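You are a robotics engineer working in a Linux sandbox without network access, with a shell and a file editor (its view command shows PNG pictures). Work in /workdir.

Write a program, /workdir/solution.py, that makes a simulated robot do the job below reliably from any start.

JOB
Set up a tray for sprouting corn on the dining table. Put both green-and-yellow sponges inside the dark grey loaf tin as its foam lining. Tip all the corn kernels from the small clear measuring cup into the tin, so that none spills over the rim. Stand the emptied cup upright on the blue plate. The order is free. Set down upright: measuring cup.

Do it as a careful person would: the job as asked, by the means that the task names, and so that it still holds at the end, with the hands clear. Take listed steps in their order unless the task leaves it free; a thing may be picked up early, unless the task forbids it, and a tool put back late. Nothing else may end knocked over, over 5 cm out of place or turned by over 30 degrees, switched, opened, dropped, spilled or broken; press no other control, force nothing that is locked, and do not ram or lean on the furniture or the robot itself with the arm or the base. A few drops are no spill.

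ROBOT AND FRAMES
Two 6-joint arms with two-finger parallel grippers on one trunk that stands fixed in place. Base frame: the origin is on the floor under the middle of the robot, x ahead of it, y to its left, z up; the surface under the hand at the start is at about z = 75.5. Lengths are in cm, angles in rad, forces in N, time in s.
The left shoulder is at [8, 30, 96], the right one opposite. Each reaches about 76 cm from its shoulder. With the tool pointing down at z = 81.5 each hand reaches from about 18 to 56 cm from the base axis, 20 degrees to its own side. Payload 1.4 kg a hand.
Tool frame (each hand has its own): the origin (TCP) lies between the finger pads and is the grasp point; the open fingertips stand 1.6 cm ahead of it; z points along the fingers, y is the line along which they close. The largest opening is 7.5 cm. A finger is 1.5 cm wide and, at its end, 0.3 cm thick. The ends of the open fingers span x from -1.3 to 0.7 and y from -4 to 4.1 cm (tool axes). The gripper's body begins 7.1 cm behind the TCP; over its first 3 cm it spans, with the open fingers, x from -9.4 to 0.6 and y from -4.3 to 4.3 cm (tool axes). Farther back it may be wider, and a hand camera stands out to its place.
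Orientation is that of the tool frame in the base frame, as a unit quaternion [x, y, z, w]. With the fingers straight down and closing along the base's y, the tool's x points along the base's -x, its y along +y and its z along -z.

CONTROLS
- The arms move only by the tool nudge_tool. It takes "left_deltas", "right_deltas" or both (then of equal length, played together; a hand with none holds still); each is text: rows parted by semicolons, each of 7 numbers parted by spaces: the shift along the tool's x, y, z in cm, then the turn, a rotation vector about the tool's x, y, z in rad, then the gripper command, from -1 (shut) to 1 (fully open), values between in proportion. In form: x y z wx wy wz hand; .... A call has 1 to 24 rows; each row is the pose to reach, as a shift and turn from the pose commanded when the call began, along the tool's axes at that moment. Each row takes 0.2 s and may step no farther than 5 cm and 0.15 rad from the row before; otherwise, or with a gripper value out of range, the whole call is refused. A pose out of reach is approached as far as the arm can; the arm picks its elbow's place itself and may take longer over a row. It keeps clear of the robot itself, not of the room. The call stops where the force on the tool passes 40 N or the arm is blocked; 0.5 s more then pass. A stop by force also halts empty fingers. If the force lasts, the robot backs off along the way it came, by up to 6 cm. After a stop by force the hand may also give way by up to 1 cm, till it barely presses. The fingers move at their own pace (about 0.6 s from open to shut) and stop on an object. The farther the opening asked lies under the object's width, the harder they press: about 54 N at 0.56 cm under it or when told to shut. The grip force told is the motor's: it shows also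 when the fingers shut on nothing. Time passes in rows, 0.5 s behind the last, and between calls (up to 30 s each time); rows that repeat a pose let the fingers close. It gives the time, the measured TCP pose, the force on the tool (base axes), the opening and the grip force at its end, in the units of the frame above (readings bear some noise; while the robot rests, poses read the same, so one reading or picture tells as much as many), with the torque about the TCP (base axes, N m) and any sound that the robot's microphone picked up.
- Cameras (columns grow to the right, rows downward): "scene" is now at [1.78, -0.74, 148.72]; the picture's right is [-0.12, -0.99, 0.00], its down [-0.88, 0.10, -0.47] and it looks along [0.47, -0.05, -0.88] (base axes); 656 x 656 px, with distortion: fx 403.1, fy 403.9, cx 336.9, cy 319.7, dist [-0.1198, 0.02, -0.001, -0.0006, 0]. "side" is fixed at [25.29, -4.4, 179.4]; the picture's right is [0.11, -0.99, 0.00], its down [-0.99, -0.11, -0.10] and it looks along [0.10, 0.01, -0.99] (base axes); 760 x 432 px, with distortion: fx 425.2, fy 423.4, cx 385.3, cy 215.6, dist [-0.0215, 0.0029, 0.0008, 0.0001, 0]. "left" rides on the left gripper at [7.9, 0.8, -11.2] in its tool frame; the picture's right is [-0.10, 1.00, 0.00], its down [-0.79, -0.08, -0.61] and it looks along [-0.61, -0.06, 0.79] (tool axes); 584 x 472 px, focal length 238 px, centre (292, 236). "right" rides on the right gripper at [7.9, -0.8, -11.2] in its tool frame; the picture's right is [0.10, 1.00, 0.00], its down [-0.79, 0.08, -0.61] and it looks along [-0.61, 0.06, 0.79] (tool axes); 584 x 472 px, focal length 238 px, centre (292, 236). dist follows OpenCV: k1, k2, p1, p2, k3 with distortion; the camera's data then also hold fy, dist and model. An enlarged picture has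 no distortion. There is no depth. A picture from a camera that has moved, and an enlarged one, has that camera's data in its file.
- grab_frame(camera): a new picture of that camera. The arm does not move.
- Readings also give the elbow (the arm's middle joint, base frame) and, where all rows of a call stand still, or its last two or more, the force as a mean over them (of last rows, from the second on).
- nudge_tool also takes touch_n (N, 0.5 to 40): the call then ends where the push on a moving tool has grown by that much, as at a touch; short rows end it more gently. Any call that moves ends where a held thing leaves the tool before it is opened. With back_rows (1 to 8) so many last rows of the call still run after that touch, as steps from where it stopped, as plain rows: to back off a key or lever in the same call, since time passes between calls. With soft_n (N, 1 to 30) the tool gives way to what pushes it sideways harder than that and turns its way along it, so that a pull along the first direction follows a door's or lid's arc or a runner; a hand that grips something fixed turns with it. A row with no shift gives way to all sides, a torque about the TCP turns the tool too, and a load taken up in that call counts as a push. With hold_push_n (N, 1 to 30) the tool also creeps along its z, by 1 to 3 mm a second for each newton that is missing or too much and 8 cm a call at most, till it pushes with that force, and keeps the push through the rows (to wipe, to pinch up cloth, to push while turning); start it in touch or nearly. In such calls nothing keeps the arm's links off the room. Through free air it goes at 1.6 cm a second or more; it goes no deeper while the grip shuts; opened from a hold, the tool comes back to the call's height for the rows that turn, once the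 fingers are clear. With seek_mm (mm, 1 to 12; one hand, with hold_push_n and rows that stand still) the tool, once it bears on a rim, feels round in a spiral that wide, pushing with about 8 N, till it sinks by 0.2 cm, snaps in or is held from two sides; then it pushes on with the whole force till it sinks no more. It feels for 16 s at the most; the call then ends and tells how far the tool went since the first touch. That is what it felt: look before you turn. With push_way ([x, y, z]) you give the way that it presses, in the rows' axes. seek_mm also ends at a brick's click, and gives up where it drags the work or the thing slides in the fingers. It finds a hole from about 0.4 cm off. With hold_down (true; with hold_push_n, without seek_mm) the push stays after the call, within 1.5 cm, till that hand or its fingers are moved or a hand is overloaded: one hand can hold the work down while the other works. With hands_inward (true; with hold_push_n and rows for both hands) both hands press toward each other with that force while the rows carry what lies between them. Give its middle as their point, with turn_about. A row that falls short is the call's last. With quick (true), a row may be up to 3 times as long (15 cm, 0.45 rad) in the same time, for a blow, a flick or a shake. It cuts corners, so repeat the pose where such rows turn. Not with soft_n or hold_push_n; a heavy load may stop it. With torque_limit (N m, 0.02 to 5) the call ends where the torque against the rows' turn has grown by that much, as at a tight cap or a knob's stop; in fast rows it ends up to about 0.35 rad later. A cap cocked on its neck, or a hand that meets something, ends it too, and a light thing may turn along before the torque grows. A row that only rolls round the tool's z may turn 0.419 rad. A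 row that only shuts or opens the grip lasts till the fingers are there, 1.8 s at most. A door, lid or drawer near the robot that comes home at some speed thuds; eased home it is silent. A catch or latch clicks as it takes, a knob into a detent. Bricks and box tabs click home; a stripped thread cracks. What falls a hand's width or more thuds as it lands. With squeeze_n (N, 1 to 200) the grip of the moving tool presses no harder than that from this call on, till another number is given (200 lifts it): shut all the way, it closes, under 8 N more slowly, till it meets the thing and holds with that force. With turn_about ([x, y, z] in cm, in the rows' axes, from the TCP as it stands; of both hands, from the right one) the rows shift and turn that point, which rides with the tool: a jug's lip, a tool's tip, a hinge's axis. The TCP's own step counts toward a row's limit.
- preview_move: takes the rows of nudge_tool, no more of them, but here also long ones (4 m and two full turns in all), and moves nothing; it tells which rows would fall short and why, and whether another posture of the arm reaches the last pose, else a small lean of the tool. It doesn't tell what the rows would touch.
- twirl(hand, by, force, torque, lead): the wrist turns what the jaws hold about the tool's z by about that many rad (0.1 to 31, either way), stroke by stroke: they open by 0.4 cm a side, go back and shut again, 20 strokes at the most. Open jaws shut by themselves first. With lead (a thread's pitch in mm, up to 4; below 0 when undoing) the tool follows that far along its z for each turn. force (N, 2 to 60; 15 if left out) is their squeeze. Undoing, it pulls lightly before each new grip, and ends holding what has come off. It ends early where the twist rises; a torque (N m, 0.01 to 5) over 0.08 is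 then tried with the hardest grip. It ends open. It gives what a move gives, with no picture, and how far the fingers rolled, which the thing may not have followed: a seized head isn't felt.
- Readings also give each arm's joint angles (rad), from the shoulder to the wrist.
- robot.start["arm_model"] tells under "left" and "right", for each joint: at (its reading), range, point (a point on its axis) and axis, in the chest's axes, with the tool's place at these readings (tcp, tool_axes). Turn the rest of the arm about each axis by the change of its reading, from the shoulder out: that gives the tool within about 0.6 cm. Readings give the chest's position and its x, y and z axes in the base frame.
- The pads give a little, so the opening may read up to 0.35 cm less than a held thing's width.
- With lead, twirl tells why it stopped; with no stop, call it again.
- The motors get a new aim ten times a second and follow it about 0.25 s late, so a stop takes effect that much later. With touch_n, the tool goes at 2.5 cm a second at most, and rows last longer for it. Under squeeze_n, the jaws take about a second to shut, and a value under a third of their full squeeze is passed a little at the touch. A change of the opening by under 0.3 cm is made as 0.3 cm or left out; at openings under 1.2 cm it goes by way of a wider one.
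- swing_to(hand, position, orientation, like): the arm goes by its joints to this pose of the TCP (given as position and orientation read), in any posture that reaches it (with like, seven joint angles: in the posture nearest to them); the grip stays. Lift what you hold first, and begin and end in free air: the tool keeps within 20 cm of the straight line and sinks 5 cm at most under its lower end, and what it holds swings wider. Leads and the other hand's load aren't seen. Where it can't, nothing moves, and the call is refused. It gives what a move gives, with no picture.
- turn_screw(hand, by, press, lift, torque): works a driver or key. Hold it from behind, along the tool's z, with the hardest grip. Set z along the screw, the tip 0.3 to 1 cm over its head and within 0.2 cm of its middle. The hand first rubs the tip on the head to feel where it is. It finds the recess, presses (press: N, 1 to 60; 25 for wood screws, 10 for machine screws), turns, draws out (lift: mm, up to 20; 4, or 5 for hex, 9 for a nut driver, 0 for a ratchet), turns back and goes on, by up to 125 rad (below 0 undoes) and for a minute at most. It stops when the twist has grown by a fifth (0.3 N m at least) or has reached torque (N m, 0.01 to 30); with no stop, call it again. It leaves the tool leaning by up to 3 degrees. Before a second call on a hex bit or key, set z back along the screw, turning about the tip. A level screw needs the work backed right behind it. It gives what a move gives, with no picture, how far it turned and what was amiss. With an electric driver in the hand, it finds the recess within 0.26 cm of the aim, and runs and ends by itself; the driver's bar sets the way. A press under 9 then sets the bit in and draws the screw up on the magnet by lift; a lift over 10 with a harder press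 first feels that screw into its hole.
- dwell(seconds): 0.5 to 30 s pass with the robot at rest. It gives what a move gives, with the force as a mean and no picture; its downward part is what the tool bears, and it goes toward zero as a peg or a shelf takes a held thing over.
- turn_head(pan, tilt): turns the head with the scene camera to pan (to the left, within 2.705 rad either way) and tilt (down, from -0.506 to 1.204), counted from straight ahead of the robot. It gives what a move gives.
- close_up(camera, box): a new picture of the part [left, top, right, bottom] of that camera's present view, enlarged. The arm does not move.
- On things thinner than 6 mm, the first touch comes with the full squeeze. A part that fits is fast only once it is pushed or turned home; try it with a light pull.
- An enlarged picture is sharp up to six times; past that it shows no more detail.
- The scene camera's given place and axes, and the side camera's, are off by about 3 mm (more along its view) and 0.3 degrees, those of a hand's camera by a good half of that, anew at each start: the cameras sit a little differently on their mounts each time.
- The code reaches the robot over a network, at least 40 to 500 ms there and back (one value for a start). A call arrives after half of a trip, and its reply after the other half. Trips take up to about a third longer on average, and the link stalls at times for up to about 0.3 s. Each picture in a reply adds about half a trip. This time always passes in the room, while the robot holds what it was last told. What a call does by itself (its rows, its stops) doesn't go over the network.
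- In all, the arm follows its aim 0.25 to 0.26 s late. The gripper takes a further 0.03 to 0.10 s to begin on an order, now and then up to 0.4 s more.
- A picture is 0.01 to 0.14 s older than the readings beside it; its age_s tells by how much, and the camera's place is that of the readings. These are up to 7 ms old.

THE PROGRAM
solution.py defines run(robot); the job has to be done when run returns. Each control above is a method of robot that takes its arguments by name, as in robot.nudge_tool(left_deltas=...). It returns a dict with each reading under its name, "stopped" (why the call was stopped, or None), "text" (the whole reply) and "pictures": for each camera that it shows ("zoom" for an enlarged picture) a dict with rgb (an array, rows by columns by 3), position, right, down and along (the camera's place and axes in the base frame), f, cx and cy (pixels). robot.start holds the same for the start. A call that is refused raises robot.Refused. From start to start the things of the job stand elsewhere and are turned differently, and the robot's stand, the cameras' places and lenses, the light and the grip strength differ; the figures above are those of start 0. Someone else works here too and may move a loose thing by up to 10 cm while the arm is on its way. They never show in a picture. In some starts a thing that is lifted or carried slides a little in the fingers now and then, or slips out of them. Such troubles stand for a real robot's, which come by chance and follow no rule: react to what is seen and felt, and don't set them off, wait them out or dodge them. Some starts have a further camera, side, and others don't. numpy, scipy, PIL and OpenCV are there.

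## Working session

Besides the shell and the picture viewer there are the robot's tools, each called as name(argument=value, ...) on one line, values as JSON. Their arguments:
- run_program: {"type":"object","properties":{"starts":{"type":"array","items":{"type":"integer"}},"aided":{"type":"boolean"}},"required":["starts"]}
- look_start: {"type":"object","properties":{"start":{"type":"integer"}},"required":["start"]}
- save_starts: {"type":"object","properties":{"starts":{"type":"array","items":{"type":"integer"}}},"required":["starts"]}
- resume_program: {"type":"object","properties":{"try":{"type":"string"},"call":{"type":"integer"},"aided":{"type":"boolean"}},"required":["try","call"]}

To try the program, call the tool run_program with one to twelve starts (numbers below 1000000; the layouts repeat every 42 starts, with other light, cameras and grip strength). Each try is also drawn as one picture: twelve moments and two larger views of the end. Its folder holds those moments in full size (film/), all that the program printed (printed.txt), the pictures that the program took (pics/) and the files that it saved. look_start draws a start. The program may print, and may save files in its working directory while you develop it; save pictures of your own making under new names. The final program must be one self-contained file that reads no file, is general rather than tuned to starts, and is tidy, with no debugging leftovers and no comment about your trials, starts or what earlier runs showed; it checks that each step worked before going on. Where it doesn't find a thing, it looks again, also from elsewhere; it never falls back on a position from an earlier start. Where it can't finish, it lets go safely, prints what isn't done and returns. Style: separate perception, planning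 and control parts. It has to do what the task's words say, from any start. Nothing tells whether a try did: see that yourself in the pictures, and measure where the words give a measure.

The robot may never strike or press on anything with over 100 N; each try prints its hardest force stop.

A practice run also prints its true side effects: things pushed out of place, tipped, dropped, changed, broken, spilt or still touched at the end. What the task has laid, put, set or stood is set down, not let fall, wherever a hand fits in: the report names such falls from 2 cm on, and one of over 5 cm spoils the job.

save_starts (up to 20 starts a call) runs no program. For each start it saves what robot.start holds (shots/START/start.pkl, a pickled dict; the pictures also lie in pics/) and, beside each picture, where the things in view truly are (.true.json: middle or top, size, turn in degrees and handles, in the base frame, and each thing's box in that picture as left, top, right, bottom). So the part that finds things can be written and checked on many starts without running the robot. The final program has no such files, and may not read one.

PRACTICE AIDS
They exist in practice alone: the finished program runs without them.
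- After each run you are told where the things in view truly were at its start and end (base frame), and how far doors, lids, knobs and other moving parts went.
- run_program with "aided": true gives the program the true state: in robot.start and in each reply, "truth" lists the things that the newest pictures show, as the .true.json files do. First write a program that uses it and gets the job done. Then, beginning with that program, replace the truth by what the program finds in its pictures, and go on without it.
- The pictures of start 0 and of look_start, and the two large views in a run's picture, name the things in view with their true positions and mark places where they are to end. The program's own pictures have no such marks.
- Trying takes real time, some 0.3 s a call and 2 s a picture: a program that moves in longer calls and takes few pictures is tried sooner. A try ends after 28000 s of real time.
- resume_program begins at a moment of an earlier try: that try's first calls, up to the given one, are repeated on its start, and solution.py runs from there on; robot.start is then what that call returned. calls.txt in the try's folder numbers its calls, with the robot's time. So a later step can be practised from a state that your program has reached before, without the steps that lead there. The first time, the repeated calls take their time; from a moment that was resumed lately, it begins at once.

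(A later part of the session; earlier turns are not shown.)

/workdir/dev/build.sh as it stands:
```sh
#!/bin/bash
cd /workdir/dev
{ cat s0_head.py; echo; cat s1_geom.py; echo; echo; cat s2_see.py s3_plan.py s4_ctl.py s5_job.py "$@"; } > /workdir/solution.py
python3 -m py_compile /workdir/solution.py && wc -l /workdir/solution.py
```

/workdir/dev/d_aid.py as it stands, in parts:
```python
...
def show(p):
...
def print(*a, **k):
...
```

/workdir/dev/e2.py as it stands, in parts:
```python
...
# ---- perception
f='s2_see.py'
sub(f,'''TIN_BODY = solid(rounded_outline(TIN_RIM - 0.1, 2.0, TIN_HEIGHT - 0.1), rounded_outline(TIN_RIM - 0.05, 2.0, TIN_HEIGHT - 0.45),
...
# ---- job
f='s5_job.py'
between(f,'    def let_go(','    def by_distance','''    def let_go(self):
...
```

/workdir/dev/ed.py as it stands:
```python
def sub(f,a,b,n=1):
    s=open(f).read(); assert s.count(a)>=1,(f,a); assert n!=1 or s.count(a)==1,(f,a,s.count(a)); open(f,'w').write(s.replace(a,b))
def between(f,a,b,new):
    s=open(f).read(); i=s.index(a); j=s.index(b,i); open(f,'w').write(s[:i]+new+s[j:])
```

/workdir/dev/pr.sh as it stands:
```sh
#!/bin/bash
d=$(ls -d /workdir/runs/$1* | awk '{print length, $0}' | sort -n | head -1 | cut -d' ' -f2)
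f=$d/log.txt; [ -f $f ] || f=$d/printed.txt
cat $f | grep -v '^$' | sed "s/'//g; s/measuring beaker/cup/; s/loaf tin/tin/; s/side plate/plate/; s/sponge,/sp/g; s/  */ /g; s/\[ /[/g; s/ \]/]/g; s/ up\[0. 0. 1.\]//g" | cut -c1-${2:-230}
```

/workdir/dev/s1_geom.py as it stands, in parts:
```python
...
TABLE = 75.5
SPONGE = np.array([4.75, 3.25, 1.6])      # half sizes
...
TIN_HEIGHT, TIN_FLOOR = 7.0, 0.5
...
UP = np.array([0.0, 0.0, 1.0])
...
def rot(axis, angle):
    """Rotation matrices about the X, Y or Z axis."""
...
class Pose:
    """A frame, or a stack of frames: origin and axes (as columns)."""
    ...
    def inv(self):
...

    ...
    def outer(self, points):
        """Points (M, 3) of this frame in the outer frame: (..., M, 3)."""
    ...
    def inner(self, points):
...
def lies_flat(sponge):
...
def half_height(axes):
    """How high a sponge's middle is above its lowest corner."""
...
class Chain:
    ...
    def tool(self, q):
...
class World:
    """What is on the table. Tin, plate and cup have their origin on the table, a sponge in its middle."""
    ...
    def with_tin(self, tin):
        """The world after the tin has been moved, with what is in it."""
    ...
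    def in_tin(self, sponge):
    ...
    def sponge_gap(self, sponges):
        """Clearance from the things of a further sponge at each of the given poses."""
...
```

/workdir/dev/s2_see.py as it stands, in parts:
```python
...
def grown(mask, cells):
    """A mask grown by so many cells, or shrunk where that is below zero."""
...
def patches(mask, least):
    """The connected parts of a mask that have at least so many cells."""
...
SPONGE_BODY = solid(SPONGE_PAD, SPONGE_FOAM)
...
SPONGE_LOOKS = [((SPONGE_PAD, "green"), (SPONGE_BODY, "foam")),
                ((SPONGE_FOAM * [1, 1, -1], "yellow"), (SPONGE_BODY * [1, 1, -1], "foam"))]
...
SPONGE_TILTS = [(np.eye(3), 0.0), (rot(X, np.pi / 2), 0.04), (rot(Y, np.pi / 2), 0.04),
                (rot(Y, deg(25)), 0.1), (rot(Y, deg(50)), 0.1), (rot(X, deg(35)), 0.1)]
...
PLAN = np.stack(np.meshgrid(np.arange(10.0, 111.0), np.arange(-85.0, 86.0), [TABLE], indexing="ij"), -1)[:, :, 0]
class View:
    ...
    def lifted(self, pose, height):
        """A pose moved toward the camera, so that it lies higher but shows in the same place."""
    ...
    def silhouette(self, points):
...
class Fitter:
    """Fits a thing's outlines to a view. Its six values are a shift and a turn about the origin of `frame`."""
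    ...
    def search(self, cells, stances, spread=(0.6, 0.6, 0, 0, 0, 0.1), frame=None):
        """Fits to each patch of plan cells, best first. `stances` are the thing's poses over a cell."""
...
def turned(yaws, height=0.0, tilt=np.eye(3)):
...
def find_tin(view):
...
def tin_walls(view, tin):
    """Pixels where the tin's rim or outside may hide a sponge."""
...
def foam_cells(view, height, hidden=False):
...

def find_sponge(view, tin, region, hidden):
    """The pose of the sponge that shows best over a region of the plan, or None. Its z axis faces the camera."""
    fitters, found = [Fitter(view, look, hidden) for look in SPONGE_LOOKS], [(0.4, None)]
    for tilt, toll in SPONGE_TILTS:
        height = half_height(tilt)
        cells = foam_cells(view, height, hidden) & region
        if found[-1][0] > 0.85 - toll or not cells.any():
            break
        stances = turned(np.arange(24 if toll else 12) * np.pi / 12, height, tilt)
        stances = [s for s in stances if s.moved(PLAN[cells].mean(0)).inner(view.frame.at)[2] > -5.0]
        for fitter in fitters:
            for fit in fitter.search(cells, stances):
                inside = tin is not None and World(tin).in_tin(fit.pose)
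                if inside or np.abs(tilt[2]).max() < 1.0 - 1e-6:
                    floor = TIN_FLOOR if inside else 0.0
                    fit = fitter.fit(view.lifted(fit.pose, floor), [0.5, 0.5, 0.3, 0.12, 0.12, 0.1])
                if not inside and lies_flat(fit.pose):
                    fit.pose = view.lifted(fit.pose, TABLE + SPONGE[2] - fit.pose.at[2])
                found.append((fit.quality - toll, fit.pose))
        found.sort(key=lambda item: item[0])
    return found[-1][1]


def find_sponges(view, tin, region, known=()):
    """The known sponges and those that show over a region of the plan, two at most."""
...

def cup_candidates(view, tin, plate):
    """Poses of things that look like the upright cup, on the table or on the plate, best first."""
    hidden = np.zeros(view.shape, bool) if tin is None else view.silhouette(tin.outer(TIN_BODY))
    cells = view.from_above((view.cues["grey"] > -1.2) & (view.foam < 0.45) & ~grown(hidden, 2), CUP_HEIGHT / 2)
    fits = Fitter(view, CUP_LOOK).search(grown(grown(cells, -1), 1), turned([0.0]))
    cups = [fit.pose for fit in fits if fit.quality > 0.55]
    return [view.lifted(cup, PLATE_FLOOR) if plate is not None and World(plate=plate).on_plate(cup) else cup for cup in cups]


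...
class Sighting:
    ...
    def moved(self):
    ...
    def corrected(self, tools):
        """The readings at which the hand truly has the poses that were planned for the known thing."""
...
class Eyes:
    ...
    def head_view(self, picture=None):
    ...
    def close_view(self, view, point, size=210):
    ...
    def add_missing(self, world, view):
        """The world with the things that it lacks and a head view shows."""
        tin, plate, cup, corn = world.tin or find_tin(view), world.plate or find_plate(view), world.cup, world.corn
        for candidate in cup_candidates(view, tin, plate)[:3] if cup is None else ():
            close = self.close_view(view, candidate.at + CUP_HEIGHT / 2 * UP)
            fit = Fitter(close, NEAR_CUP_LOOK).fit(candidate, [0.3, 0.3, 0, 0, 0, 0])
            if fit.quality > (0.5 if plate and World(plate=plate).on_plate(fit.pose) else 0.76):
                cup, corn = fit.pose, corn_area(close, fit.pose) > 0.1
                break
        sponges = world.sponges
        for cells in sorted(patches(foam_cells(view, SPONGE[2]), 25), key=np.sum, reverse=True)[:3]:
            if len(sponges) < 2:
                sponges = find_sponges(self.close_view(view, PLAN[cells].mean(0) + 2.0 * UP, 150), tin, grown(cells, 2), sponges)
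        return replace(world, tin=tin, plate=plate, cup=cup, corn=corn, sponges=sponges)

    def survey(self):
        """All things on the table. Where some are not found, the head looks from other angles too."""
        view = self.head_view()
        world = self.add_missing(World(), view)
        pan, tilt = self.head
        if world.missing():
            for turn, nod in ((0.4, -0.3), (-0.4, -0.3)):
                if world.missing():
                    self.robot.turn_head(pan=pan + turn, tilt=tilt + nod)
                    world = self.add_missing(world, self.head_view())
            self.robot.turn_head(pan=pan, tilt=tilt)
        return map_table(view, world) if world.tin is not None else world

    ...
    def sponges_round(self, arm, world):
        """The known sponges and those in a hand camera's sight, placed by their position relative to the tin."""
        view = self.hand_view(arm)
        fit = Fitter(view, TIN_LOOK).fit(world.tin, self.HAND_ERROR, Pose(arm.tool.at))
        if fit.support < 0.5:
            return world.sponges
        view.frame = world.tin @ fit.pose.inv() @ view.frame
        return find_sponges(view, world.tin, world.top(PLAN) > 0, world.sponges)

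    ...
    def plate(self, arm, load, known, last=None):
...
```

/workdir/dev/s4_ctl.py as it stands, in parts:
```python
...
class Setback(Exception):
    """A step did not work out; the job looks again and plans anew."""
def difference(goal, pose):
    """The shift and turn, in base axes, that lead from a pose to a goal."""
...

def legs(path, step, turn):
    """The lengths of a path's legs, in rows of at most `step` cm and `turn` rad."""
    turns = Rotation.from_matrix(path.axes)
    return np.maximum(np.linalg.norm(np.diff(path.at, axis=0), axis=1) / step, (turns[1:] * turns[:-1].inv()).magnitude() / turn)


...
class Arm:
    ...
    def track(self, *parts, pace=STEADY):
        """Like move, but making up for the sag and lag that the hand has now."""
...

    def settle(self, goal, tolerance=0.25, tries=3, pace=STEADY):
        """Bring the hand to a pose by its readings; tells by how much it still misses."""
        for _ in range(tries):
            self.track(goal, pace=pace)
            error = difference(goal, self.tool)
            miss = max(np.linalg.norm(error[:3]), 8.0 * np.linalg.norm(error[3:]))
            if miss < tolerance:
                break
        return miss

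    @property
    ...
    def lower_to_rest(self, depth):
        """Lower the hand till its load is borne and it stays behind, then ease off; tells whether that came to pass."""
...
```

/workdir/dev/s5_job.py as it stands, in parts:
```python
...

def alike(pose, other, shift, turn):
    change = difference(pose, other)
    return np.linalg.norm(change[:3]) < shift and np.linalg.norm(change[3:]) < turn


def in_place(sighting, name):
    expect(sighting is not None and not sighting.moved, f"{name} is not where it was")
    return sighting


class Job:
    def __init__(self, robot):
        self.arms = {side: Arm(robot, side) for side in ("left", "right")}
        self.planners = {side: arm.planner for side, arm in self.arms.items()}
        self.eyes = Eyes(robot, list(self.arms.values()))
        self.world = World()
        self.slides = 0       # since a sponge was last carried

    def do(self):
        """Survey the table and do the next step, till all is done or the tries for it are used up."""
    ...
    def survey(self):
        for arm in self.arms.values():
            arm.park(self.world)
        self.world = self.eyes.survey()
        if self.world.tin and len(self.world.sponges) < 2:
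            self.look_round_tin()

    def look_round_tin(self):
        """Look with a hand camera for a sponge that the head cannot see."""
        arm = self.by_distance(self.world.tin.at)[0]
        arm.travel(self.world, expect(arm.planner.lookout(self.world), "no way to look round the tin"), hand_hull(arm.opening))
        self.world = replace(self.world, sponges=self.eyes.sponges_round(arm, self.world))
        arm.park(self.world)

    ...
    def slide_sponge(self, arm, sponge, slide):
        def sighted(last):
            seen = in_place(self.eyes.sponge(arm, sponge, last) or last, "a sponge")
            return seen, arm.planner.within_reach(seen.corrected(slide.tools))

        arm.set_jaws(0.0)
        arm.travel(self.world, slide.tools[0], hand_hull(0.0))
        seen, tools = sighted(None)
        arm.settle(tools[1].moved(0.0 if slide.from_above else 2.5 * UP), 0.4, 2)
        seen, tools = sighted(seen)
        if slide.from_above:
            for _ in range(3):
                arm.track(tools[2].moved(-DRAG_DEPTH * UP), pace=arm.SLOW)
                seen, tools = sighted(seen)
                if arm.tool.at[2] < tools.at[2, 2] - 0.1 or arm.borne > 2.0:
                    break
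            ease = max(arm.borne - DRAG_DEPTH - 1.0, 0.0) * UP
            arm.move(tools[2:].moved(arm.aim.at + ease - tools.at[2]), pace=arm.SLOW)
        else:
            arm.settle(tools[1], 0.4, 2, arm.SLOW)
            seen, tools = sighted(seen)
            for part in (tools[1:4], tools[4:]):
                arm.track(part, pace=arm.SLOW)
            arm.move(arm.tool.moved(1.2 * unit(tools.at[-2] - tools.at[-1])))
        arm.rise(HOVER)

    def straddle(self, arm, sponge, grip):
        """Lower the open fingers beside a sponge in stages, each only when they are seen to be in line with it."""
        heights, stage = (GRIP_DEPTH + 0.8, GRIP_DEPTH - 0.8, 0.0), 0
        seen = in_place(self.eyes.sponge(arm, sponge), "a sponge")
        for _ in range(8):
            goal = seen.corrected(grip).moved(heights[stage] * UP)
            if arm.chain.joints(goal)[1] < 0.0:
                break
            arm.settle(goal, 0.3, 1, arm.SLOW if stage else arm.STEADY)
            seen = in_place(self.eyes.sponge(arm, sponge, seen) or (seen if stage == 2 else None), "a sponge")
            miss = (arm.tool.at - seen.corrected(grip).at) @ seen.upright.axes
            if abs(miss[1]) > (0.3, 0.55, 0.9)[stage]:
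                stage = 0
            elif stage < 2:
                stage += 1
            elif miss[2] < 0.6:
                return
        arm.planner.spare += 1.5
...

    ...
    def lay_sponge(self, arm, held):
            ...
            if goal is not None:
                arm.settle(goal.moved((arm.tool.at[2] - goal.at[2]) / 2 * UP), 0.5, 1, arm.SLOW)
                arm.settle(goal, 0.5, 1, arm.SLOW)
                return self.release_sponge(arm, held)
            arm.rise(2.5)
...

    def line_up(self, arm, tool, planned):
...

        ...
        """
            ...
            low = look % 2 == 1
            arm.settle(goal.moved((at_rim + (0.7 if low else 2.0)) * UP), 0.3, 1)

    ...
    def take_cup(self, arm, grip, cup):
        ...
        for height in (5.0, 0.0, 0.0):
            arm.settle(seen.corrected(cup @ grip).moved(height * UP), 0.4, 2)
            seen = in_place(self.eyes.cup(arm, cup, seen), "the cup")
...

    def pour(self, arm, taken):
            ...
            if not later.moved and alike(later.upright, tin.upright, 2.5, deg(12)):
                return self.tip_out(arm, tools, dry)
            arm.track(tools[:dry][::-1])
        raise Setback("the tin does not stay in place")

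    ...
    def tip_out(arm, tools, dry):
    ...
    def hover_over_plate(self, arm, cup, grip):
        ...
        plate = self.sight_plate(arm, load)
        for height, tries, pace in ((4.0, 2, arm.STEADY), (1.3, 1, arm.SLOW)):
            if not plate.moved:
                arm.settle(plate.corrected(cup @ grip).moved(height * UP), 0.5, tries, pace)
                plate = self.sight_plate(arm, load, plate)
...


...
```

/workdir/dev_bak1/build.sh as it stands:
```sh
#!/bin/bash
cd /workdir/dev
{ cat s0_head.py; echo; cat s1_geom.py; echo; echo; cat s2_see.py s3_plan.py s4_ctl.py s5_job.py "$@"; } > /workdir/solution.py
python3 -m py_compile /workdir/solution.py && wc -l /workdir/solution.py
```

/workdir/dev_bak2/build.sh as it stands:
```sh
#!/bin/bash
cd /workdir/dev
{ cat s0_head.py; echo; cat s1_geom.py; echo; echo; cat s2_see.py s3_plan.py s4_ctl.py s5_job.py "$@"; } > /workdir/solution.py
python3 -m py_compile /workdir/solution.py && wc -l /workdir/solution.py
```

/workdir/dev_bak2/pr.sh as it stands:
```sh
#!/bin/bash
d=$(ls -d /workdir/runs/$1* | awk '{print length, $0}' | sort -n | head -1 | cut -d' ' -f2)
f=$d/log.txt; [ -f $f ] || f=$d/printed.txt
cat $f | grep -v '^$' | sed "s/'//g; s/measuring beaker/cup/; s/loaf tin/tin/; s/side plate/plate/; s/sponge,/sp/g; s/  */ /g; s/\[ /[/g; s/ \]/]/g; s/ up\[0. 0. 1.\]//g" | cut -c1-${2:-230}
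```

View /tmp/a.png

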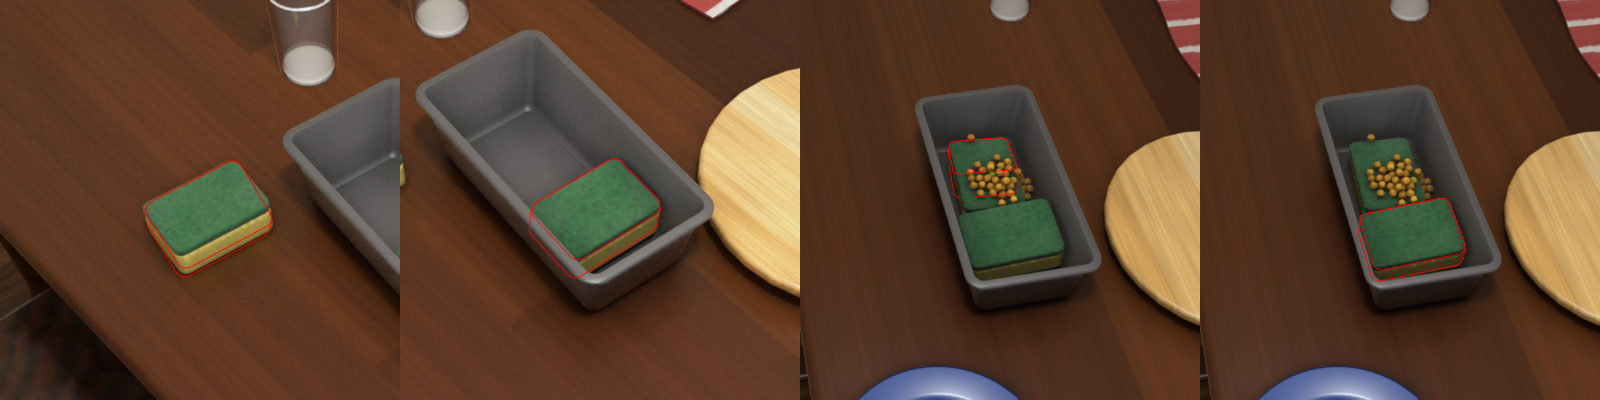

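```bash
cd /workdir/dev; cat > e3.py <<'E'
from ed import *
f='s2_see.py'
between(f,'def find_sponge(','def cup_candidates','''def find_sponge(view, world, region, hidden):
    """The pose of a further sponge that shows best over a region of the plan, or None. Its z axis faces the camera."""
    fitters, found = [Fitter(view, look, hidden) for look in SPONGE_LOOKS], [(0.4, None)]
    for tilt, toll in SPONGE_TILTS:
        height, leaning = half_height(tilt), np.abs(tilt[2]).max() < 0.99
        cells = foam_cells(view, height, hidden) & region
        if found[-1][0] > 0.85 - toll or not cells.any():
            break
        stances = turned(np.arange(24 if toll else 12) * np.pi / 12, height, tilt)
        stances = [s for s in stances if s.moved(PLAN[cells].mean(0)).inner(view.frame.at)[2] > -5.0]
        for fitter in fitters:
            for fit in fitter.search(cells, stances):
                inside = world.tin is not None and world.in_tin(fit.pose)
                if inside or leaning:
                    fit = fitter.fit(view.lifted(fit.pose, TIN_FLOOR * inside), [0.5, 0.5, 0.3, 0.12, 0.12, 0.1])
                if inside or not leaning or not lies_flat(fit.pose) and world.sponge_gap(fit.pose) < 1.5:
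                    found.append((fit.quality - toll, fit.pose))
        found.sort(key=lambda item: item[0])
    return found[-1][1]


def with_sponges(world, view, region):
    """The world with the sponges that it lacks and that show over a region of the plan."""
    hidden = np.zeros(view.shape, bool) if world.tin is None else tin_walls(view, world.tin)
    while len(world.sponges) < 2:
        for sponge in world.sponges:
            hidden |= grown(view.silhouette(sponge.outer(SPONGE_BODY)), 1)
        sponge = find_sponge(view, world, region, hidden)
        if sponge is None or any(np.linalg.norm(sponge.at - other.at) < 3.0 for other in world.sponges):
            break
        world = replace(world, sponges=world.sponges + (sponge,))
    return world


''')
between(f,'        sponges = world.sponges\n','        pan, tilt = self.head','''        world = replace(world, tin=tin, plate=plate, cup=cup, corn=corn)
        for cells in sorted(patches(foam_cells(view, SPONGE[2]), 25), key=np.sum, reverse=True)[:3]:
            if len(world.sponges) < 2:
                world = with_sponges(world, self.close_view(view, PLAN[cells].mean(0) + 2.0 * UP, 150), grown(cells, 2))
        return world

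    def survey(self, lining):
        """All things on the table. Where some are not found, the head looks from other angles too.

        `lining` are the poses in the tin's frame of sponges that lie under the corn.
        """
        view = self.head_view()
        tin = find_tin(view)
        world = self.add_missing(World(tin, sponges=tuple(tin @ sponge for sponge in lining if tin)), view)
''')
sub(f,'''"""The known sponges and those in a hand camera's sight, placed by their position relative to the tin."""''','''"""The world with the sponges in a hand camera's sight, placed by their position relative to the tin."""''')
sub(f,'''            return world.sponges
''','''            return world
''')
sub(f,"return find_sponges(view, world.tin, world.top(PLAN) > 0, world.sponges)","return with_sponges(world, view, world.top(PLAN) > 0)")
f='s5_job.py'
sub(f,"self.world = replace(self.world, sponges=self.eyes.sponges_round(arm, self.world))","self.world = self.eyes.sponges_round(arm, self.world)")
sub(f,"self.eyes.survey()","self.eyes.survey(self.lining)")
sub(f,'''        self.slides = 0       # since a sponge was last carried
''','''        self.slides = 0       # since a sponge was last carried
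        self.lining = ()      # the sponges' poses in the tin, once corn lies on them
''')
sub(f,'''                return self.tip_out(arm, tools, dry)
''','''                if sum(map(self.world.in_tin, self.world.sponges)) == 2:
                    self.lining = [self.world.tin.inv() @ sponge for sponge in self.world.sponges]
                return self.tip_out(arm, tools, dry)
''')
E
python3 e3.py; python3 t36.py 029_start110:26 029_start109:76 | grep ^029
for s in 87 102; do ./pr.sh 029_start$s 210 | awk '/== lay/{p=1} /-> survey/{p=0} p' | grep -v "fits\|held_sponge" | sed 's/(tin.*//; s/upright.*shift/shift/' | grep -v "^ shot.*scene\|zoom" | awk '/== lay/{n++} n<=2' | awk '/release/{r=NR} {a[NR]=$0} END{for(i=1;i<=NR;i++) print a[i]}' | cut -c1-170 | head -48; done
```

```text
029_start110 26 [65.22 20.97 77.1 ] [0. 0. 1.]
029_start110 26 [60.85 -1.09 77.65] [-0.03 -0.07  1.  ]
029_start109 76 [ 61.2  -23.48  79.48] [ 0.51 -0.01  0.86]
029_start109 76 [ 52.7  -24.43  77.68] [-0.13  0.05  0.99]
== lay_sponge ([0.62 -0. 1.21] yaw180 up[-0.62 0. -0.78])
 t28.4 right n13 at[65.8 -6.91 91.02] off[-0.1 0.14 0.59] [-0.1 -0.2 -0.3] F[-0.9 0. 0.7] w5.09 gf4.6 room0.21
 shot 13 right tin [(sp [65.9, -6.4, 89.7], 91.8, 38), 
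 -> tin (0.4s) seen [63.16 -9.69 75.61] yaw41 up[-0.01 -0. 1.] shift [-0.1 0.12 0.16] moved False
 t30.3 right n3 at[66.67 -6.58 88.63] off[0. 0.13 1.04] [0.2 -0.7 -0.5] F[-5.8 -0.8 1.2] w5.09 gf4.4 room0.22
 shot 15 right tin [(sp [66.8, -6.0, 87.3], 89.5, 39), 
 -> tin (0.3s) seen [63.99 -8.95 75.78] yaw40 up[-0.01 0.02 1.] shift [0.77 1.16 0.28] moved False
 t32.4 right n4 at[67.43 -6.1 86.69] off[0.21 -0.29 0.71] [0.3 -0.4 -0.1] F[-11.1 -3.9 0.] w5.09 gf4.0 room0.07
 shot 17 right tin [(sp [67.7, -5.9, 85.4], 87.5, -140), 
 -> tin (0.3s) seen [63.82 -8.62 75.8] yaw41 up[-0.02 0.01 1.] shift [0.54 1.41 0.34] moved False
 t34.2 right n3 at[66.77 -5.35 86.94] off[-0.08 -0.31 -0.7] [-0.3 0.9 -0.1] F[5.1 1.3 -1.4] w5.09 gf4.6 room0.07
 shot 19 right tin [(sp [67.0, -5.1, 85.5], 87.6, -139), 
 -> tin (0.6s) seen [63.82 -8.62 75.8] yaw41 up[-0.02 0.01 1.] shift [0.54 1.41 0.34] moved False
 t36.3 right n2 at[67.35 -5.16 87.54] off[0. -0.22 -0.24] [-0.1 0.4 0.1] F[-10.3 -3.8 0.1] w5.09 gf4.7 room0.08
 shot 22 right tin [(sp [67.6, -4.9, 86.4], 88.6, -140), 
 -> tin (0.6s) seen [63.82 -8.62 75.8] yaw41 up[-0.02 0.01 1.] shift [0.54 1.41 0.34] moved False
 t39.0 right n5 at[66.9 -5.44 83.48] off[-0.25 -0.31 -1.05] [-0.5 1.1 0.] F[-9.6 -3.3 -1.2] w5.09 gf4.6 room0.21
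 t40.5 right n5 at[67.31 -5.25 82.76] off[-0.09 -0.21 0.67] [-0.3 0.4 0.1] F[6.2 0.8 1.8] w5.09 gf4.9 room0.28
== release_sponge ([0.31 -0. 1.2] yaw-180 up[-0.62 0. -0.79])
 t41.5 right n2 at[67.29 -5.22 82.72] off[-0.11 -0.18 0.63] [-0.4 0.5 0.1] F[-0.1 0.5 1.8] w5.09 gf4.6 room0.28
 t42.5 right n1 at[67.37 -5.22 82.33] off[-0.03 -0.18 0.24] [-0.1 0.2 0.1] F[1.6 -0.2 0.7] w6.98 gf0.0 room0.28
 t43.9 right n4 at[67.07 -5.38 82.68] off[-0.3 -0.16 -1.45] [-0.4 0.9 -0.2] F[-0.1 -0.9 -2.1] w6.98 gf0.0 room0.23
 t44.7 right n1 at[67.31 -5.36 83.49] off[-0.06 -0.14 -0.64] [-0.3 0.6 -0.1] F[13.8 5.4 -1.7] w7.49 gf0.1 room0.23
 t47.3 right n10 at[66.36 -5.76 89.43] off[-0.02 -0.03 -1.06] [-0.4 1. 0.1] F[-4.6 -1.9 -1.4] w7.49 gf0.1 room0.12
 shot 24 right sponge_in_hand [(sp [66.7, -5.2, 77.5], 79.1, -140), 
 -> sponge_in_hand (0.0s) False
 t52.8 right n24 at[27.64 -44.56 133.26] off[0.18 0.13 0.19] [-0.4 0.1 0.3] F[0.7 1.9 -2.1] w7.49 gf0.1 room0.64
== lay_sponge ([0.8 0. 1.12] yaw0 up[-0.72 0. -0.7])
 t151.1 left n21 at[59.18 -12.46 90.56] off[0.07 0.07 0.41] [-0.1 -0.3 0.] F[-11.9 10.4 -0.9] w5.06 gf4.9 room0.13
 shot 49 left tin [(sp [66.7, -5.2, 77.5], 79.1, -140), 
 -> tin (0.4s) seen [63.5 -10.39 75.92] yaw42 up[-0.03 -0. 1.] shift [-0.09 -0.74 0.28] moved False
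 t153.0 left n3 at[58.98 -13.16 88.12] off[0.07 0.17 0.3] [0.1 0. -0.2] F[0. 0.4 0.4] w5.06 gf4.8 room0.25
 shot 51 left tin [(sp [66.7, -5.2, 77.5], 79.1, -140), 
 -> tin (0.4s) seen [63.48 -10.57 75.84] yaw43 up[-0.03 0. 1.] shift [-0. -0.85 0.22] moved False
 t155.0 left n3 at[59.22 -13.35 87.06] off[0.14 0.28 0.47] [0.2 0. -0.2] F[-11.4 8.7 -0.4] w5.06 gf4.2 room0.26
 shot 53 left tin [(sp [66.7, -5.2, 77.5], 79.1, -140), 
 -> tin (0.3s) seen [63.48 -10.85 75.79] yaw43 up[-0.03 0.01 1.] shift [0.04 -1.07 0.19] moved False
 t157.2 left n5 at[59.39 -13.77 84.45] off[0.29 0.25 1.02] [-0.2 -0.5 -0.1] F[7.1 -5.8 0.5] w5.06 gf3.9 room0.31
 t159.1 left n6 at[59.19 -13.77 80.77] off[0.25 0.21 1.05] [-0.2 -0.6 0.] F[4.7 -1.8 1.3] w5.06 gf4.7 room0.34
== release_sponge ([0.67 0. 1.11] yaw0 up[-0.69 0. -0.72])
 t160.1 left n2 at[59.2 -13.77 80.74] off[0.26 0.21 1.02] [-0.2 -0.6 0.] F[-0.5 0.9 1.6] w5.06 gf4.6 room0.34
 t161.1 left n1 at[59.17 -13.79 80.61] off[0.23 0.19 0.89] [-0.2 -0.5 -0.1] F[-3.6 2.9 2.1] w6.96 gf0.1 room0.34
 t162.7 left n5 at[59.06 -13.5 81.15] off[-0.11 0.29 -1.26] [0.7 0.8 0.1] F[5.4 -4.4 -2.6] w6.96 gf0.1 room0.33
 t164.3 left n1 at[59.08 -13.45 81.08] off[-0.09 0.34 -1.33] [0.7 0.8 0.1] F[-0.4 0.4 -0.1] w7.46 gf0.0 room0.33
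 t166.5 left n8 at[58.91 -13.31 86.45] off[-0.17 0.14 -1.63] [0.8 1. -0.1] F[-1.8 2.8 -3.3] w7.46 gf0.1 room0.16
 shot 54 left sponge_in_hand [(sp [66.7, -5.2, 77.5], 79.1, -140), 
 -> sponge_in_hand (0.0s) False
 t172.0 left n26 at[30.3 42.27 132.98] off[0.05 0.06 0.01] [0.7 -0.3 -0.1] F[2.1 -2.2 2.7] w7.46 gf0.0 room0.65
== lay_sponge ([0.64 0. 0.85] yaw-0 up[-0.78 -0. -0.63])
 t42.5 left n15 at[70.12 -0.33 91.74] off[-0.05 -0.14 0.67] [-0.2 -0.3 0.4] F[-7.7 1.9 0.1] w5.11 gf4.2 room0.24
 shot 14 left tin [(sp [70.7, -1.4, 90.7], 93.3, -45), 
 -> tin (0.4s) seen [66.98 -2.57 75.95] yaw44 up[0.01 0.01 1.] shift [-0.26 1.31 0.38] moved False
 t46.3 left n4 at[69.41 1.45 86.68] off[-0.32 -0.07 -1.2] [0.5 1.4 0.6] F[9.3 -4. -1.6] w5.11 gf4.4 room0.45
 shot 16 left tin [(sp [69.9, 0.4, 85.5], 87.9, -47), 
 -> tin (0.3s) seen [67.21 -2.81 75.97] yaw44 up[-0.01 0.04 1.] shift [-0.35 1.26 0.35] moved False
 t49.9 left n3 at[69.56 1.41 87.07] off[-0.25 -0.1 -1.32] [0.6 1.2 0.1] F[13.4 -5. -3.] w5.11 gf5.6 room0.62
 shot 18 left tin [(sp [70.1, 0.3, 85.9], 88.6, -48), 
 -> tin (0.3s) seen [67.52 -3.24 75.94] yaw44 up[-0.02 0.04 1.] shift [-0.13 0.88 0.3] moved False
 t53.9 left n5 at[70.01 1.14 86.96] off[0.13 -0.09 1.21] [-0.1 -0.9 -0.7] F[-0.2 0. 2.8] w5.11 gf4.6 room0.66
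 t56.3 left n7 at[69.71 1.36 81.81] off[0.21 0.15 1.23] [-0.2 -1. -0.3] F[-3.6 1.8 1.8] w5.11 gf5.1 room0.65
== release_sponge ([0.3 -0. 1.43] yaw-0 up[-0.77 -0. -0.63])
 t57.7 left n2 at[69.71 1.36 81.82] off[0.21 0.15 1.24] [-0.2 -1. -0.3] F[-3.2 1.8 1.8] w5.11 gf5.4 room0.65
 t59.6 left n1 at[69.77 1.38 81.92] off[0.27 0.17 1.34] [-0.3 -1.3 -0.3] F[-1.5 0.5 0.2] w6.99 gf0.1 room0.65
 t61.8 left n5 at[69.66 1.54 82.47] off[-0.11 0.16 -1.25] [0.4 0.8 0.3] F[-6.8 2.1 -0.4] w6.99 gf0.0 room0.67
 t63.1 left n1 at[69.65 1.44 82.54] off[-0.12 0.06 -1.18] [0.4 0.8 0.3] F[5.6 -1.7 -3.] w7.47 gf0.1 room0.67
 t65.7 left n8 at[69.56 1.52 88.03] off[-0.09 0.08 -1.51] [0.3 0.8 0.1] F[3.9 -0.7 -2.3] w7.47 gf0.1 room0.57
 shot 19 left sponge_in_hand [(sp [70.4, 0.6, 78.1], 80.4, -44), 
 -> sponge_in_hand (0.0s) False
 t72.5 left n26 at[30.32 42.59 133.17] off[0.18 -0.03 0.17] [0.3 -0.2 -0.3] F[-0.4 1.7 -2.5] w7.47 gf0.1 room0.65
 t74.1 left n2 at[27.61 44.57 133.03] off[0.15 -0.12 -0.05] [0.4 -0.1 -0.5] F[-0.3 -0.3 -5.] w7.47 gf0.0 room0.64
== lay_sponge ([0.49 -0. 1.] yaw-180 up[-0.76 -0. -0.65])
 t239.3 left n17 at[64.09 -5.97 90.31] off[0.06 0.25 0.51] [-0.4 -0.2 0.6] F[-4.4 2.9 0.3] w5.11 gf4.8 room0.28
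 shot 52 left tin [(sp [70.4, 0.6, 78.1], 80.4, -44), 
 -> tin (0.4s) seen [66.87 -3.42 75.76] yaw46 up[0.01 0.01 1.] shift [-0.44 0.42 0.31] moved False
 t243.0 left n3 at[63.29 -5.67 86.73] off[-0.14 0.3 -1.] [0.5 1. -0.1] F[10. -5.7 -0.3] w5.11 gf4.5 room0.48
 shot 54 left tin [(sp [70.4, 0.6, 78.1], 80.4, -44), 
 -> tin (0.3s) seen [66.61 -3.44 75.77] yaw46 up[-0.01 0.03 1.] shift [-0.88 0.5 0.31] moved False
 t246.8 left n3 at[63.02 -5.53 86.67] off[-0.09 0.34 -1.29] [0.7 1. 0.] F[7.4 -5.2 -1.2] w5.11 gf5.3 room0.71
 shot 56 left tin [(sp [70.4, 0.6, 78.1], 80.4, -44), 
 -> tin (0.3s) seen [66.65 -3.46 75.88] yaw47 up[-0.02 0.03 1.] shift [-0.99 0.57 0.38] moved False
 t250.8 left n5 at[62.87 -5.59 84.86] off[-0.06 0.23 -0.23] [0.5 0.3 0.] F[3.8 -2.4 -0.7] w5.11 gf5.1 room0.90
 t253.1 left n6 at[63.05 -5.62 82.21] off[0.15 0.09 1.04] [-0.1 -0.8 0.2] F[0.1 -1.2 1.6] w5.11 gf5.4 room0.92
== release_sponge ([0.49 0. 1.47] yaw-180 up[-0.78 0. -0.62])
 t254.4 left n2 at[63.05 -5.65 82.22] off[0.15 0.06 1.05] [-0.1 -0.8 0.2] F[0.6 -0.4 1.6] w5.11 gf5.0 room0.92
 t255.9 left n1 at[62.99 -5.6 82.02] off[0.09 0.11 0.85] [-0. -0.6 0.1] F[-5.7 2.9 1.6] w6.99 gf0.2 room0.92
 t257.9 left n5 at[62.89 -5.45 82.76] off[-0.1 0.15 -1.06] [0.3 0.7 0.2] F[3.8 -1.2 -1.9] w6.99 gf0.1 room0.92
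 t259.7 left n1 at[62.9 -5.45 82.71] off[-0.09 0.15 -1.11] [0.4 0.6 0.1] F[0.2 0. -0.3] w7.47 gf0.1 room0.92
 t262.3 left n8 at[62.75 -5.23 88.32] off[-0.15 0.22 -1.39] [0.6 1. 0.1] F[-8.9 3.8 -1.6] w7.47 gf0.0 room0.74
 shot 57 left sponge_in_hand [(sp [70.4, 0.6, 78.1], 80.4, -44), 
 -> sponge_in_hand (0.0s) False
 t269.0 left n25 at[28.45 44.03 133.4] off[0.06 0.1 0.37] [0.7 -0.5 -0.4] F[1.6 -1.7 1.] w7.47 gf0.0 room0.64
 t270.2 left n1 at[27.59 44.67 133.28] off[0.13 -0.02 0.2] [0.5 -0.3 -0.3] F[1.8 -0.4 -0.5] w7.47 gf0.0 room0.64
```

```bash
cd /workdir/dev; cat > e4.py <<'E'
from ed import *
f='s4_ctl.py'
sub(f,'''    def settle(self, goal, tolerance=0.25, tries=3, pace=STEADY):
        """Bring the hand to a pose by its readings; tells by how much it still misses."""
        for _ in range(tries):
            self.track(goal, pace=pace)
            error = difference(goal, self.tool)
            miss = max(np.linalg.norm(error[:3]), 8.0 * np.linalg.norm(error[3:]))
            if miss < tolerance:
                break
        return miss
''','''    def settle(self, goal, tries=1):
        """Bring the hand slowly to a pose by its readings."""
        for _ in range(tries):
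            self.track(goal, pace=self.SLOW)
            if alike(goal, self.tool, 0.4, 0.05):
                break
''')
sub(f,'''def legs(''','''def alike(pose, other, shift, turn):
    change = difference(pose, other)
    return np.linalg.norm(change[:3]) < shift and np.linalg.norm(change[3:]) < turn


def legs(''')
f='s5_job.py'
between(f,'def alike(','def in_place(','')
sub(f,"arm.settle(tools[1].moved(0.0 if slide.from_above else 2.5 * UP), 0.4, 2)","arm.settle(tools[1].moved(0.0 if slide.from_above else 2.5 * UP), 2)")
sub(f,"arm.settle(tools[1], 0.4, 2, arm.SLOW)","arm.settle(tools[1], 2)")
sub(f,"arm.settle(goal, 0.3, 1, arm.SLOW if stage else arm.STEADY)","arm.settle(goal)")
sub(f,'''                arm.settle(goal.moved((arm.tool.at[2] - goal.at[2]) / 2 * UP), 0.5, 1, arm.SLOW)
                arm.settle(goal, 0.5, 1, arm.SLOW)
''','''                arm.settle(goal.moved((arm.tool.at[2] - goal.at[2]) / 2 * UP))
                arm.settle(goal)
                spot = tool @ held
                above_floor = spot.at[2] - half_height(spot.axes) - TABLE - TIN_FLOOR
                arm.lower_to_rest(above_floor + arm.tool.at[2] - goal.at[2] - 0.8)
''')
sub(f,"arm.settle(goal.moved((at_rim + (0.7 if low else 2.0)) * UP), 0.3, 1)","arm.settle(goal.moved((at_rim + (0.7 if low else 2.0)) * UP))")
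sub(f,"arm.settle(seen.corrected(cup @ grip).moved(height * UP), 0.4, 2)","arm.settle(seen.corrected(cup @ grip).moved(height * UP), 2)")
sub(f,"for height, tries, pace in ((4.0, 2, arm.STEADY), (1.3, 1, arm.SLOW)):","for height, tries in ((4.0, 2), (1.3, 1)):")
sub(f,"moved(height * UP), 0.5, tries, pace)","moved(height * UP), tries)")
E
python3 e4.py; grep -n "settle(" s5_job.py | cut -c1-140; ./build.sh d_aid.py
```

```text
151:        arm.settle(tools[1].moved(0.0 if slide.from_above else 2.5 * UP), 2)
162:            arm.settle(tools[1], 2)
177:            arm.settle(goal)
208:                arm.settle(goal.moved((arm.tool.at[2] - goal.at[2]) / 2 * UP))
209:                arm.settle(goal)
235:            arm.settle(goal.moved((at_rim + (0.7 if low else 2.0)) * UP))
275:            arm.settle(seen.corrected(cup @ grip).moved(height * UP), 2)
330:                arm.settle(plate.corrected(cup @ grip).moved(height * UP), tries)
1993 /workdir/solution.py
```

```bash
cd /workdir/dev; cat > d_sab.py <<'E'

CNT = {}
def once(name, n=1):
    CNT[name] = CNT.get(name, 0) + 1
    return CNT[name] == n
_lu = Job.line_up
def _line_up(self, arm, tool, planned):
    r = _lu(self, arm, tool, planned)
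    if once('lu'): raise Setback('SAB line_up')
    return r
Job.line_up = _line_up
_ls = Job.lay_sponge
def _lay(self, arm, held):
    if once('lay', 2):
        self.world = self.world.with_tin(Pose(self.world.tin.at + [-5.0, 4.0, 0], rot(Z, 0.2) @ self.world.tin.axes)); print('== SABtin')
    return _ls(self, arm, held)
Job.lay_sponge = _lay
_follow = Fitter.follow
def _f(self, near, known, turns, spread, frame=None):
    r = _follow(self, near, known, turns, spread, frame)
    CNT['f'] = CNT.get('f', 0) + (frame is not None)
    if frame is not None and CNT['f'] % 4 == 2: print('   SAB blind', show(r)); return None
    if frame is None: print('   head follow', show(r), near.support, near.in_sight)
    return r
Fitter.follow = _f
_tip = Job.tip_out
def _tip_out(arm, tools, dry):
    if once('tip'): raise Setback('SAB tip')
    return _tip(arm, tools, dry)
Job.tip_out = staticmethod(_tip_out)
_sc = Job.stand_cup
def _stand(self, arm, taken):
    if once('st'):
        self.world = replace(self.world, plate=self.world.plate.moved(np.array([-3.0, 6.0, 0]))); print('== SABplate')
    return _sc(self, arm, taken)
Job.stand_cup = _stand
E
./build.sh d_aid.py d_sab.py
```

```text
2029 /workdir/solution.py
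```

run_program(starts=[86,129,131,92], aided=true)

```text
start 86: the program ran to its end; ended at 372 s after 255 calls; force stops 0; side effects: egg water cup tipped; picture: runs/030_start86/film.png
truly, at the start (base frame, cm): sponge middle [33.6, 40.2, 77.1]; loaf tin middle [49.0, 37.0, 79.0], turned -90.0 degrees; sponge middle [46.6, 60.2, 77.1]; measuring beaker middle [53.4, 19.3, 79.3], turned -19.0 degrees; side plate middle [36.3, 10.2, 76.6], turned -16.0 degrees; salt shaker middle [69.5, 19.3, 81.5], turned -90.0 degrees; serving turntable middle [72.0, 30.0, 77.7], turned to -0.0 degrees (shut 0.0, open 360.0); pepper shaker middle [74.7, 19.3, 81.5], turned -90.0 degrees
truly, at the end (base frame, cm): sponge middle [49.0, 32.5, 77.8]; loaf tin middle [49.0, 37.0, 79.0], turned -90.0 degrees; sponge middle [49.0, 42.0, 77.9]; measuring beaker middle [48.6, 37.2, 80.7], turned 104.0 degrees; side plate middle [36.3, 10.2, 76.6], turned -16.0 degrees
truly, parts that move: serving turntable turns from 0 (shut) to 360 (open) degrees: -0 at the start, -0 to -0 on the way, -0 at the end
take lay !! SAB line_up. let_go put_down take SABtin lay release take lay release take_cup pour !! SAB tip. let_go put_down take_cup pour SABplate stand_cup !! the plate is out of sight. let_go put_down take_cup pour stand_cup !! the plate is out of sight. let_go put_down Not done: the cup was not found.

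start 129: the program ran to its end; ended at 469 s after 307 calls; force stops 0; side effects: none; picture: runs/030_start129/film.png
truly, at the start (base frame, cm): sponge middle [43.9, -4.3, 77.1]; loaf tin middle [62.9, -10.0, 79.0], turned -139.0 degrees; sponge middle [75.3, 6.6, 77.1]; measuring beaker middle [52.1, -26.0, 79.3], turned 178.0 degrees; side plate middle [33.9, -18.4, 76.6], turned -135.0 degrees; salt shaker middle [62.8, -35.5, 81.5], turned -135.0 degrees; pepper shaker middle [66.5, -39.1, 81.5], turned -135.0 degrees; serving turntable middle [72.1, -29.7, 77.7], turned to -0.0 degrees (shut 0.0, open 360.0)
truly, at the end (base frame, cm): sponge middle [59.5, -12.9, 78.0]; loaf tin middle [62.9, -10.0, 79.0], turned -139.0 degrees; sponge middle [66.1, -7.1, 78.0]; measuring beaker middle [33.4, -18.9, 79.8], turned -155.0 degrees; side plate middle [33.8, -18.9, 76.6], turned -132.0 degrees
truly, parts that move: serving turntable turns from 0 (shut) to 360 (open) degrees: -0 at the start, -0 to -0 on the way, -0 at the end
take lay !! SAB line_up. let_go put_down take SABtin lay release slide take !! a sponge is not held as it should be. let_go put_down take lay release take_cup pour !! SAB tip. let_go put_down take_cup pour SABplate stand_cup !! the plate is out of sight. let_go put_down take_cup pour stand_cup

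start 131: the program ran to its end; ended at 440 s after 264 calls; force stops 0; side effects: none; picture: runs/030_start131/film.png
truly, at the start (base frame, cm): sponge middle [58.4, -7.2, 77.1]; loaf tin middle [57.0, -24.0, 79.0], turned -180.0 degrees; sponge middle [77.5, -29.1, 77.1]; measuring beaker middle [40.4, -27.7, 79.3], turned 94.0 degrees; side plate middle [31.0, -12.0, 76.6], turned -180.0 degrees; salt shaker middle [39.3, -44.5, 81.5], turned 180.0 degrees; pepper shaker middle [39.3, -49.7, 81.5], turned 180.0 degrees; serving turntable middle [50.0, -47.0, 77.7], turned to -0.0 degrees (shut 0.0, open 360.0)
truly, at the end (base frame, cm): sponge middle [52.6, -24.0, 78.1]; loaf tin middle [57.0, -24.0, 79.0], turned 180.0 degrees; sponge middle [77.5, -29.1, 77.1]; measuring beaker middle [31.5, -12.1, 79.8], turned 153.0 degrees; side plate middle [31.0, -12.0, 76.6], turned 180.0 degrees
truly, parts that move: serving turntable turns from 0 (shut) to 360 (open) degrees: -0 at the start, -0 to -0 on the way, -0 at the end
slide take lay !! SAB line_up. let_go put_down take SABtin lay !! the tin is out of sight. let_go put_down take lay release !! a sponge is out of reach. let_go take_cup pour !! SAB tip. let_go put_down take_cup pour SABplate stand_cup Not done: a sponge is not in the tin.

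start 92: the program ran to its end; ended at 309 s after 223 calls; force stops 0; side effects: none; picture: runs/030_start92/film.png
truly, at the start (base frame, cm): sponge middle [44.3, 0.7, 77.1]; loaf tin middle [57.3, -4.9, 79.0], turned -135.0 degrees; sponge middle [72.6, 12.1, 77.1]; measuring beaker middle [51.3, -25.2, 79.3], turned -172.0 degrees; side plate middle [29.4, -15.4, 76.6], turned -152.0 degrees; salt shaker middle [59.3, -32.0, 81.5], turned -135.0 degrees; pepper shaker middle [62.9, -35.6, 81.5], turned -135.0 degrees; serving turntable middle [68.6, -26.2, 77.7], turned to -0.0 degrees (shut 0.0, open 360.0)
truly, at the end (base frame, cm): sponge middle [54.5, -7.8, 78.0]; loaf tin middle [57.3, -5.0, 79.0], turned -135.0 degrees; sponge middle [60.8, -1.5, 78.1]; measuring beaker middle [29.5, -14.6, 79.8], turned -154.0 degrees; side plate middle [29.4, -15.4, 76.6], turned -152.0 degrees
truly, parts that move: serving turntable turns from 0 (shut) to 360 (open) degrees: -0 at the start, -0 to -0 on the way, -0 at the end
take lay !! SAB line_up. let_go put_down take SABtin lay release slide take lay release take_cup pour !! SAB tip. let_go put_down take_cup pour SABplate stand_cup
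```

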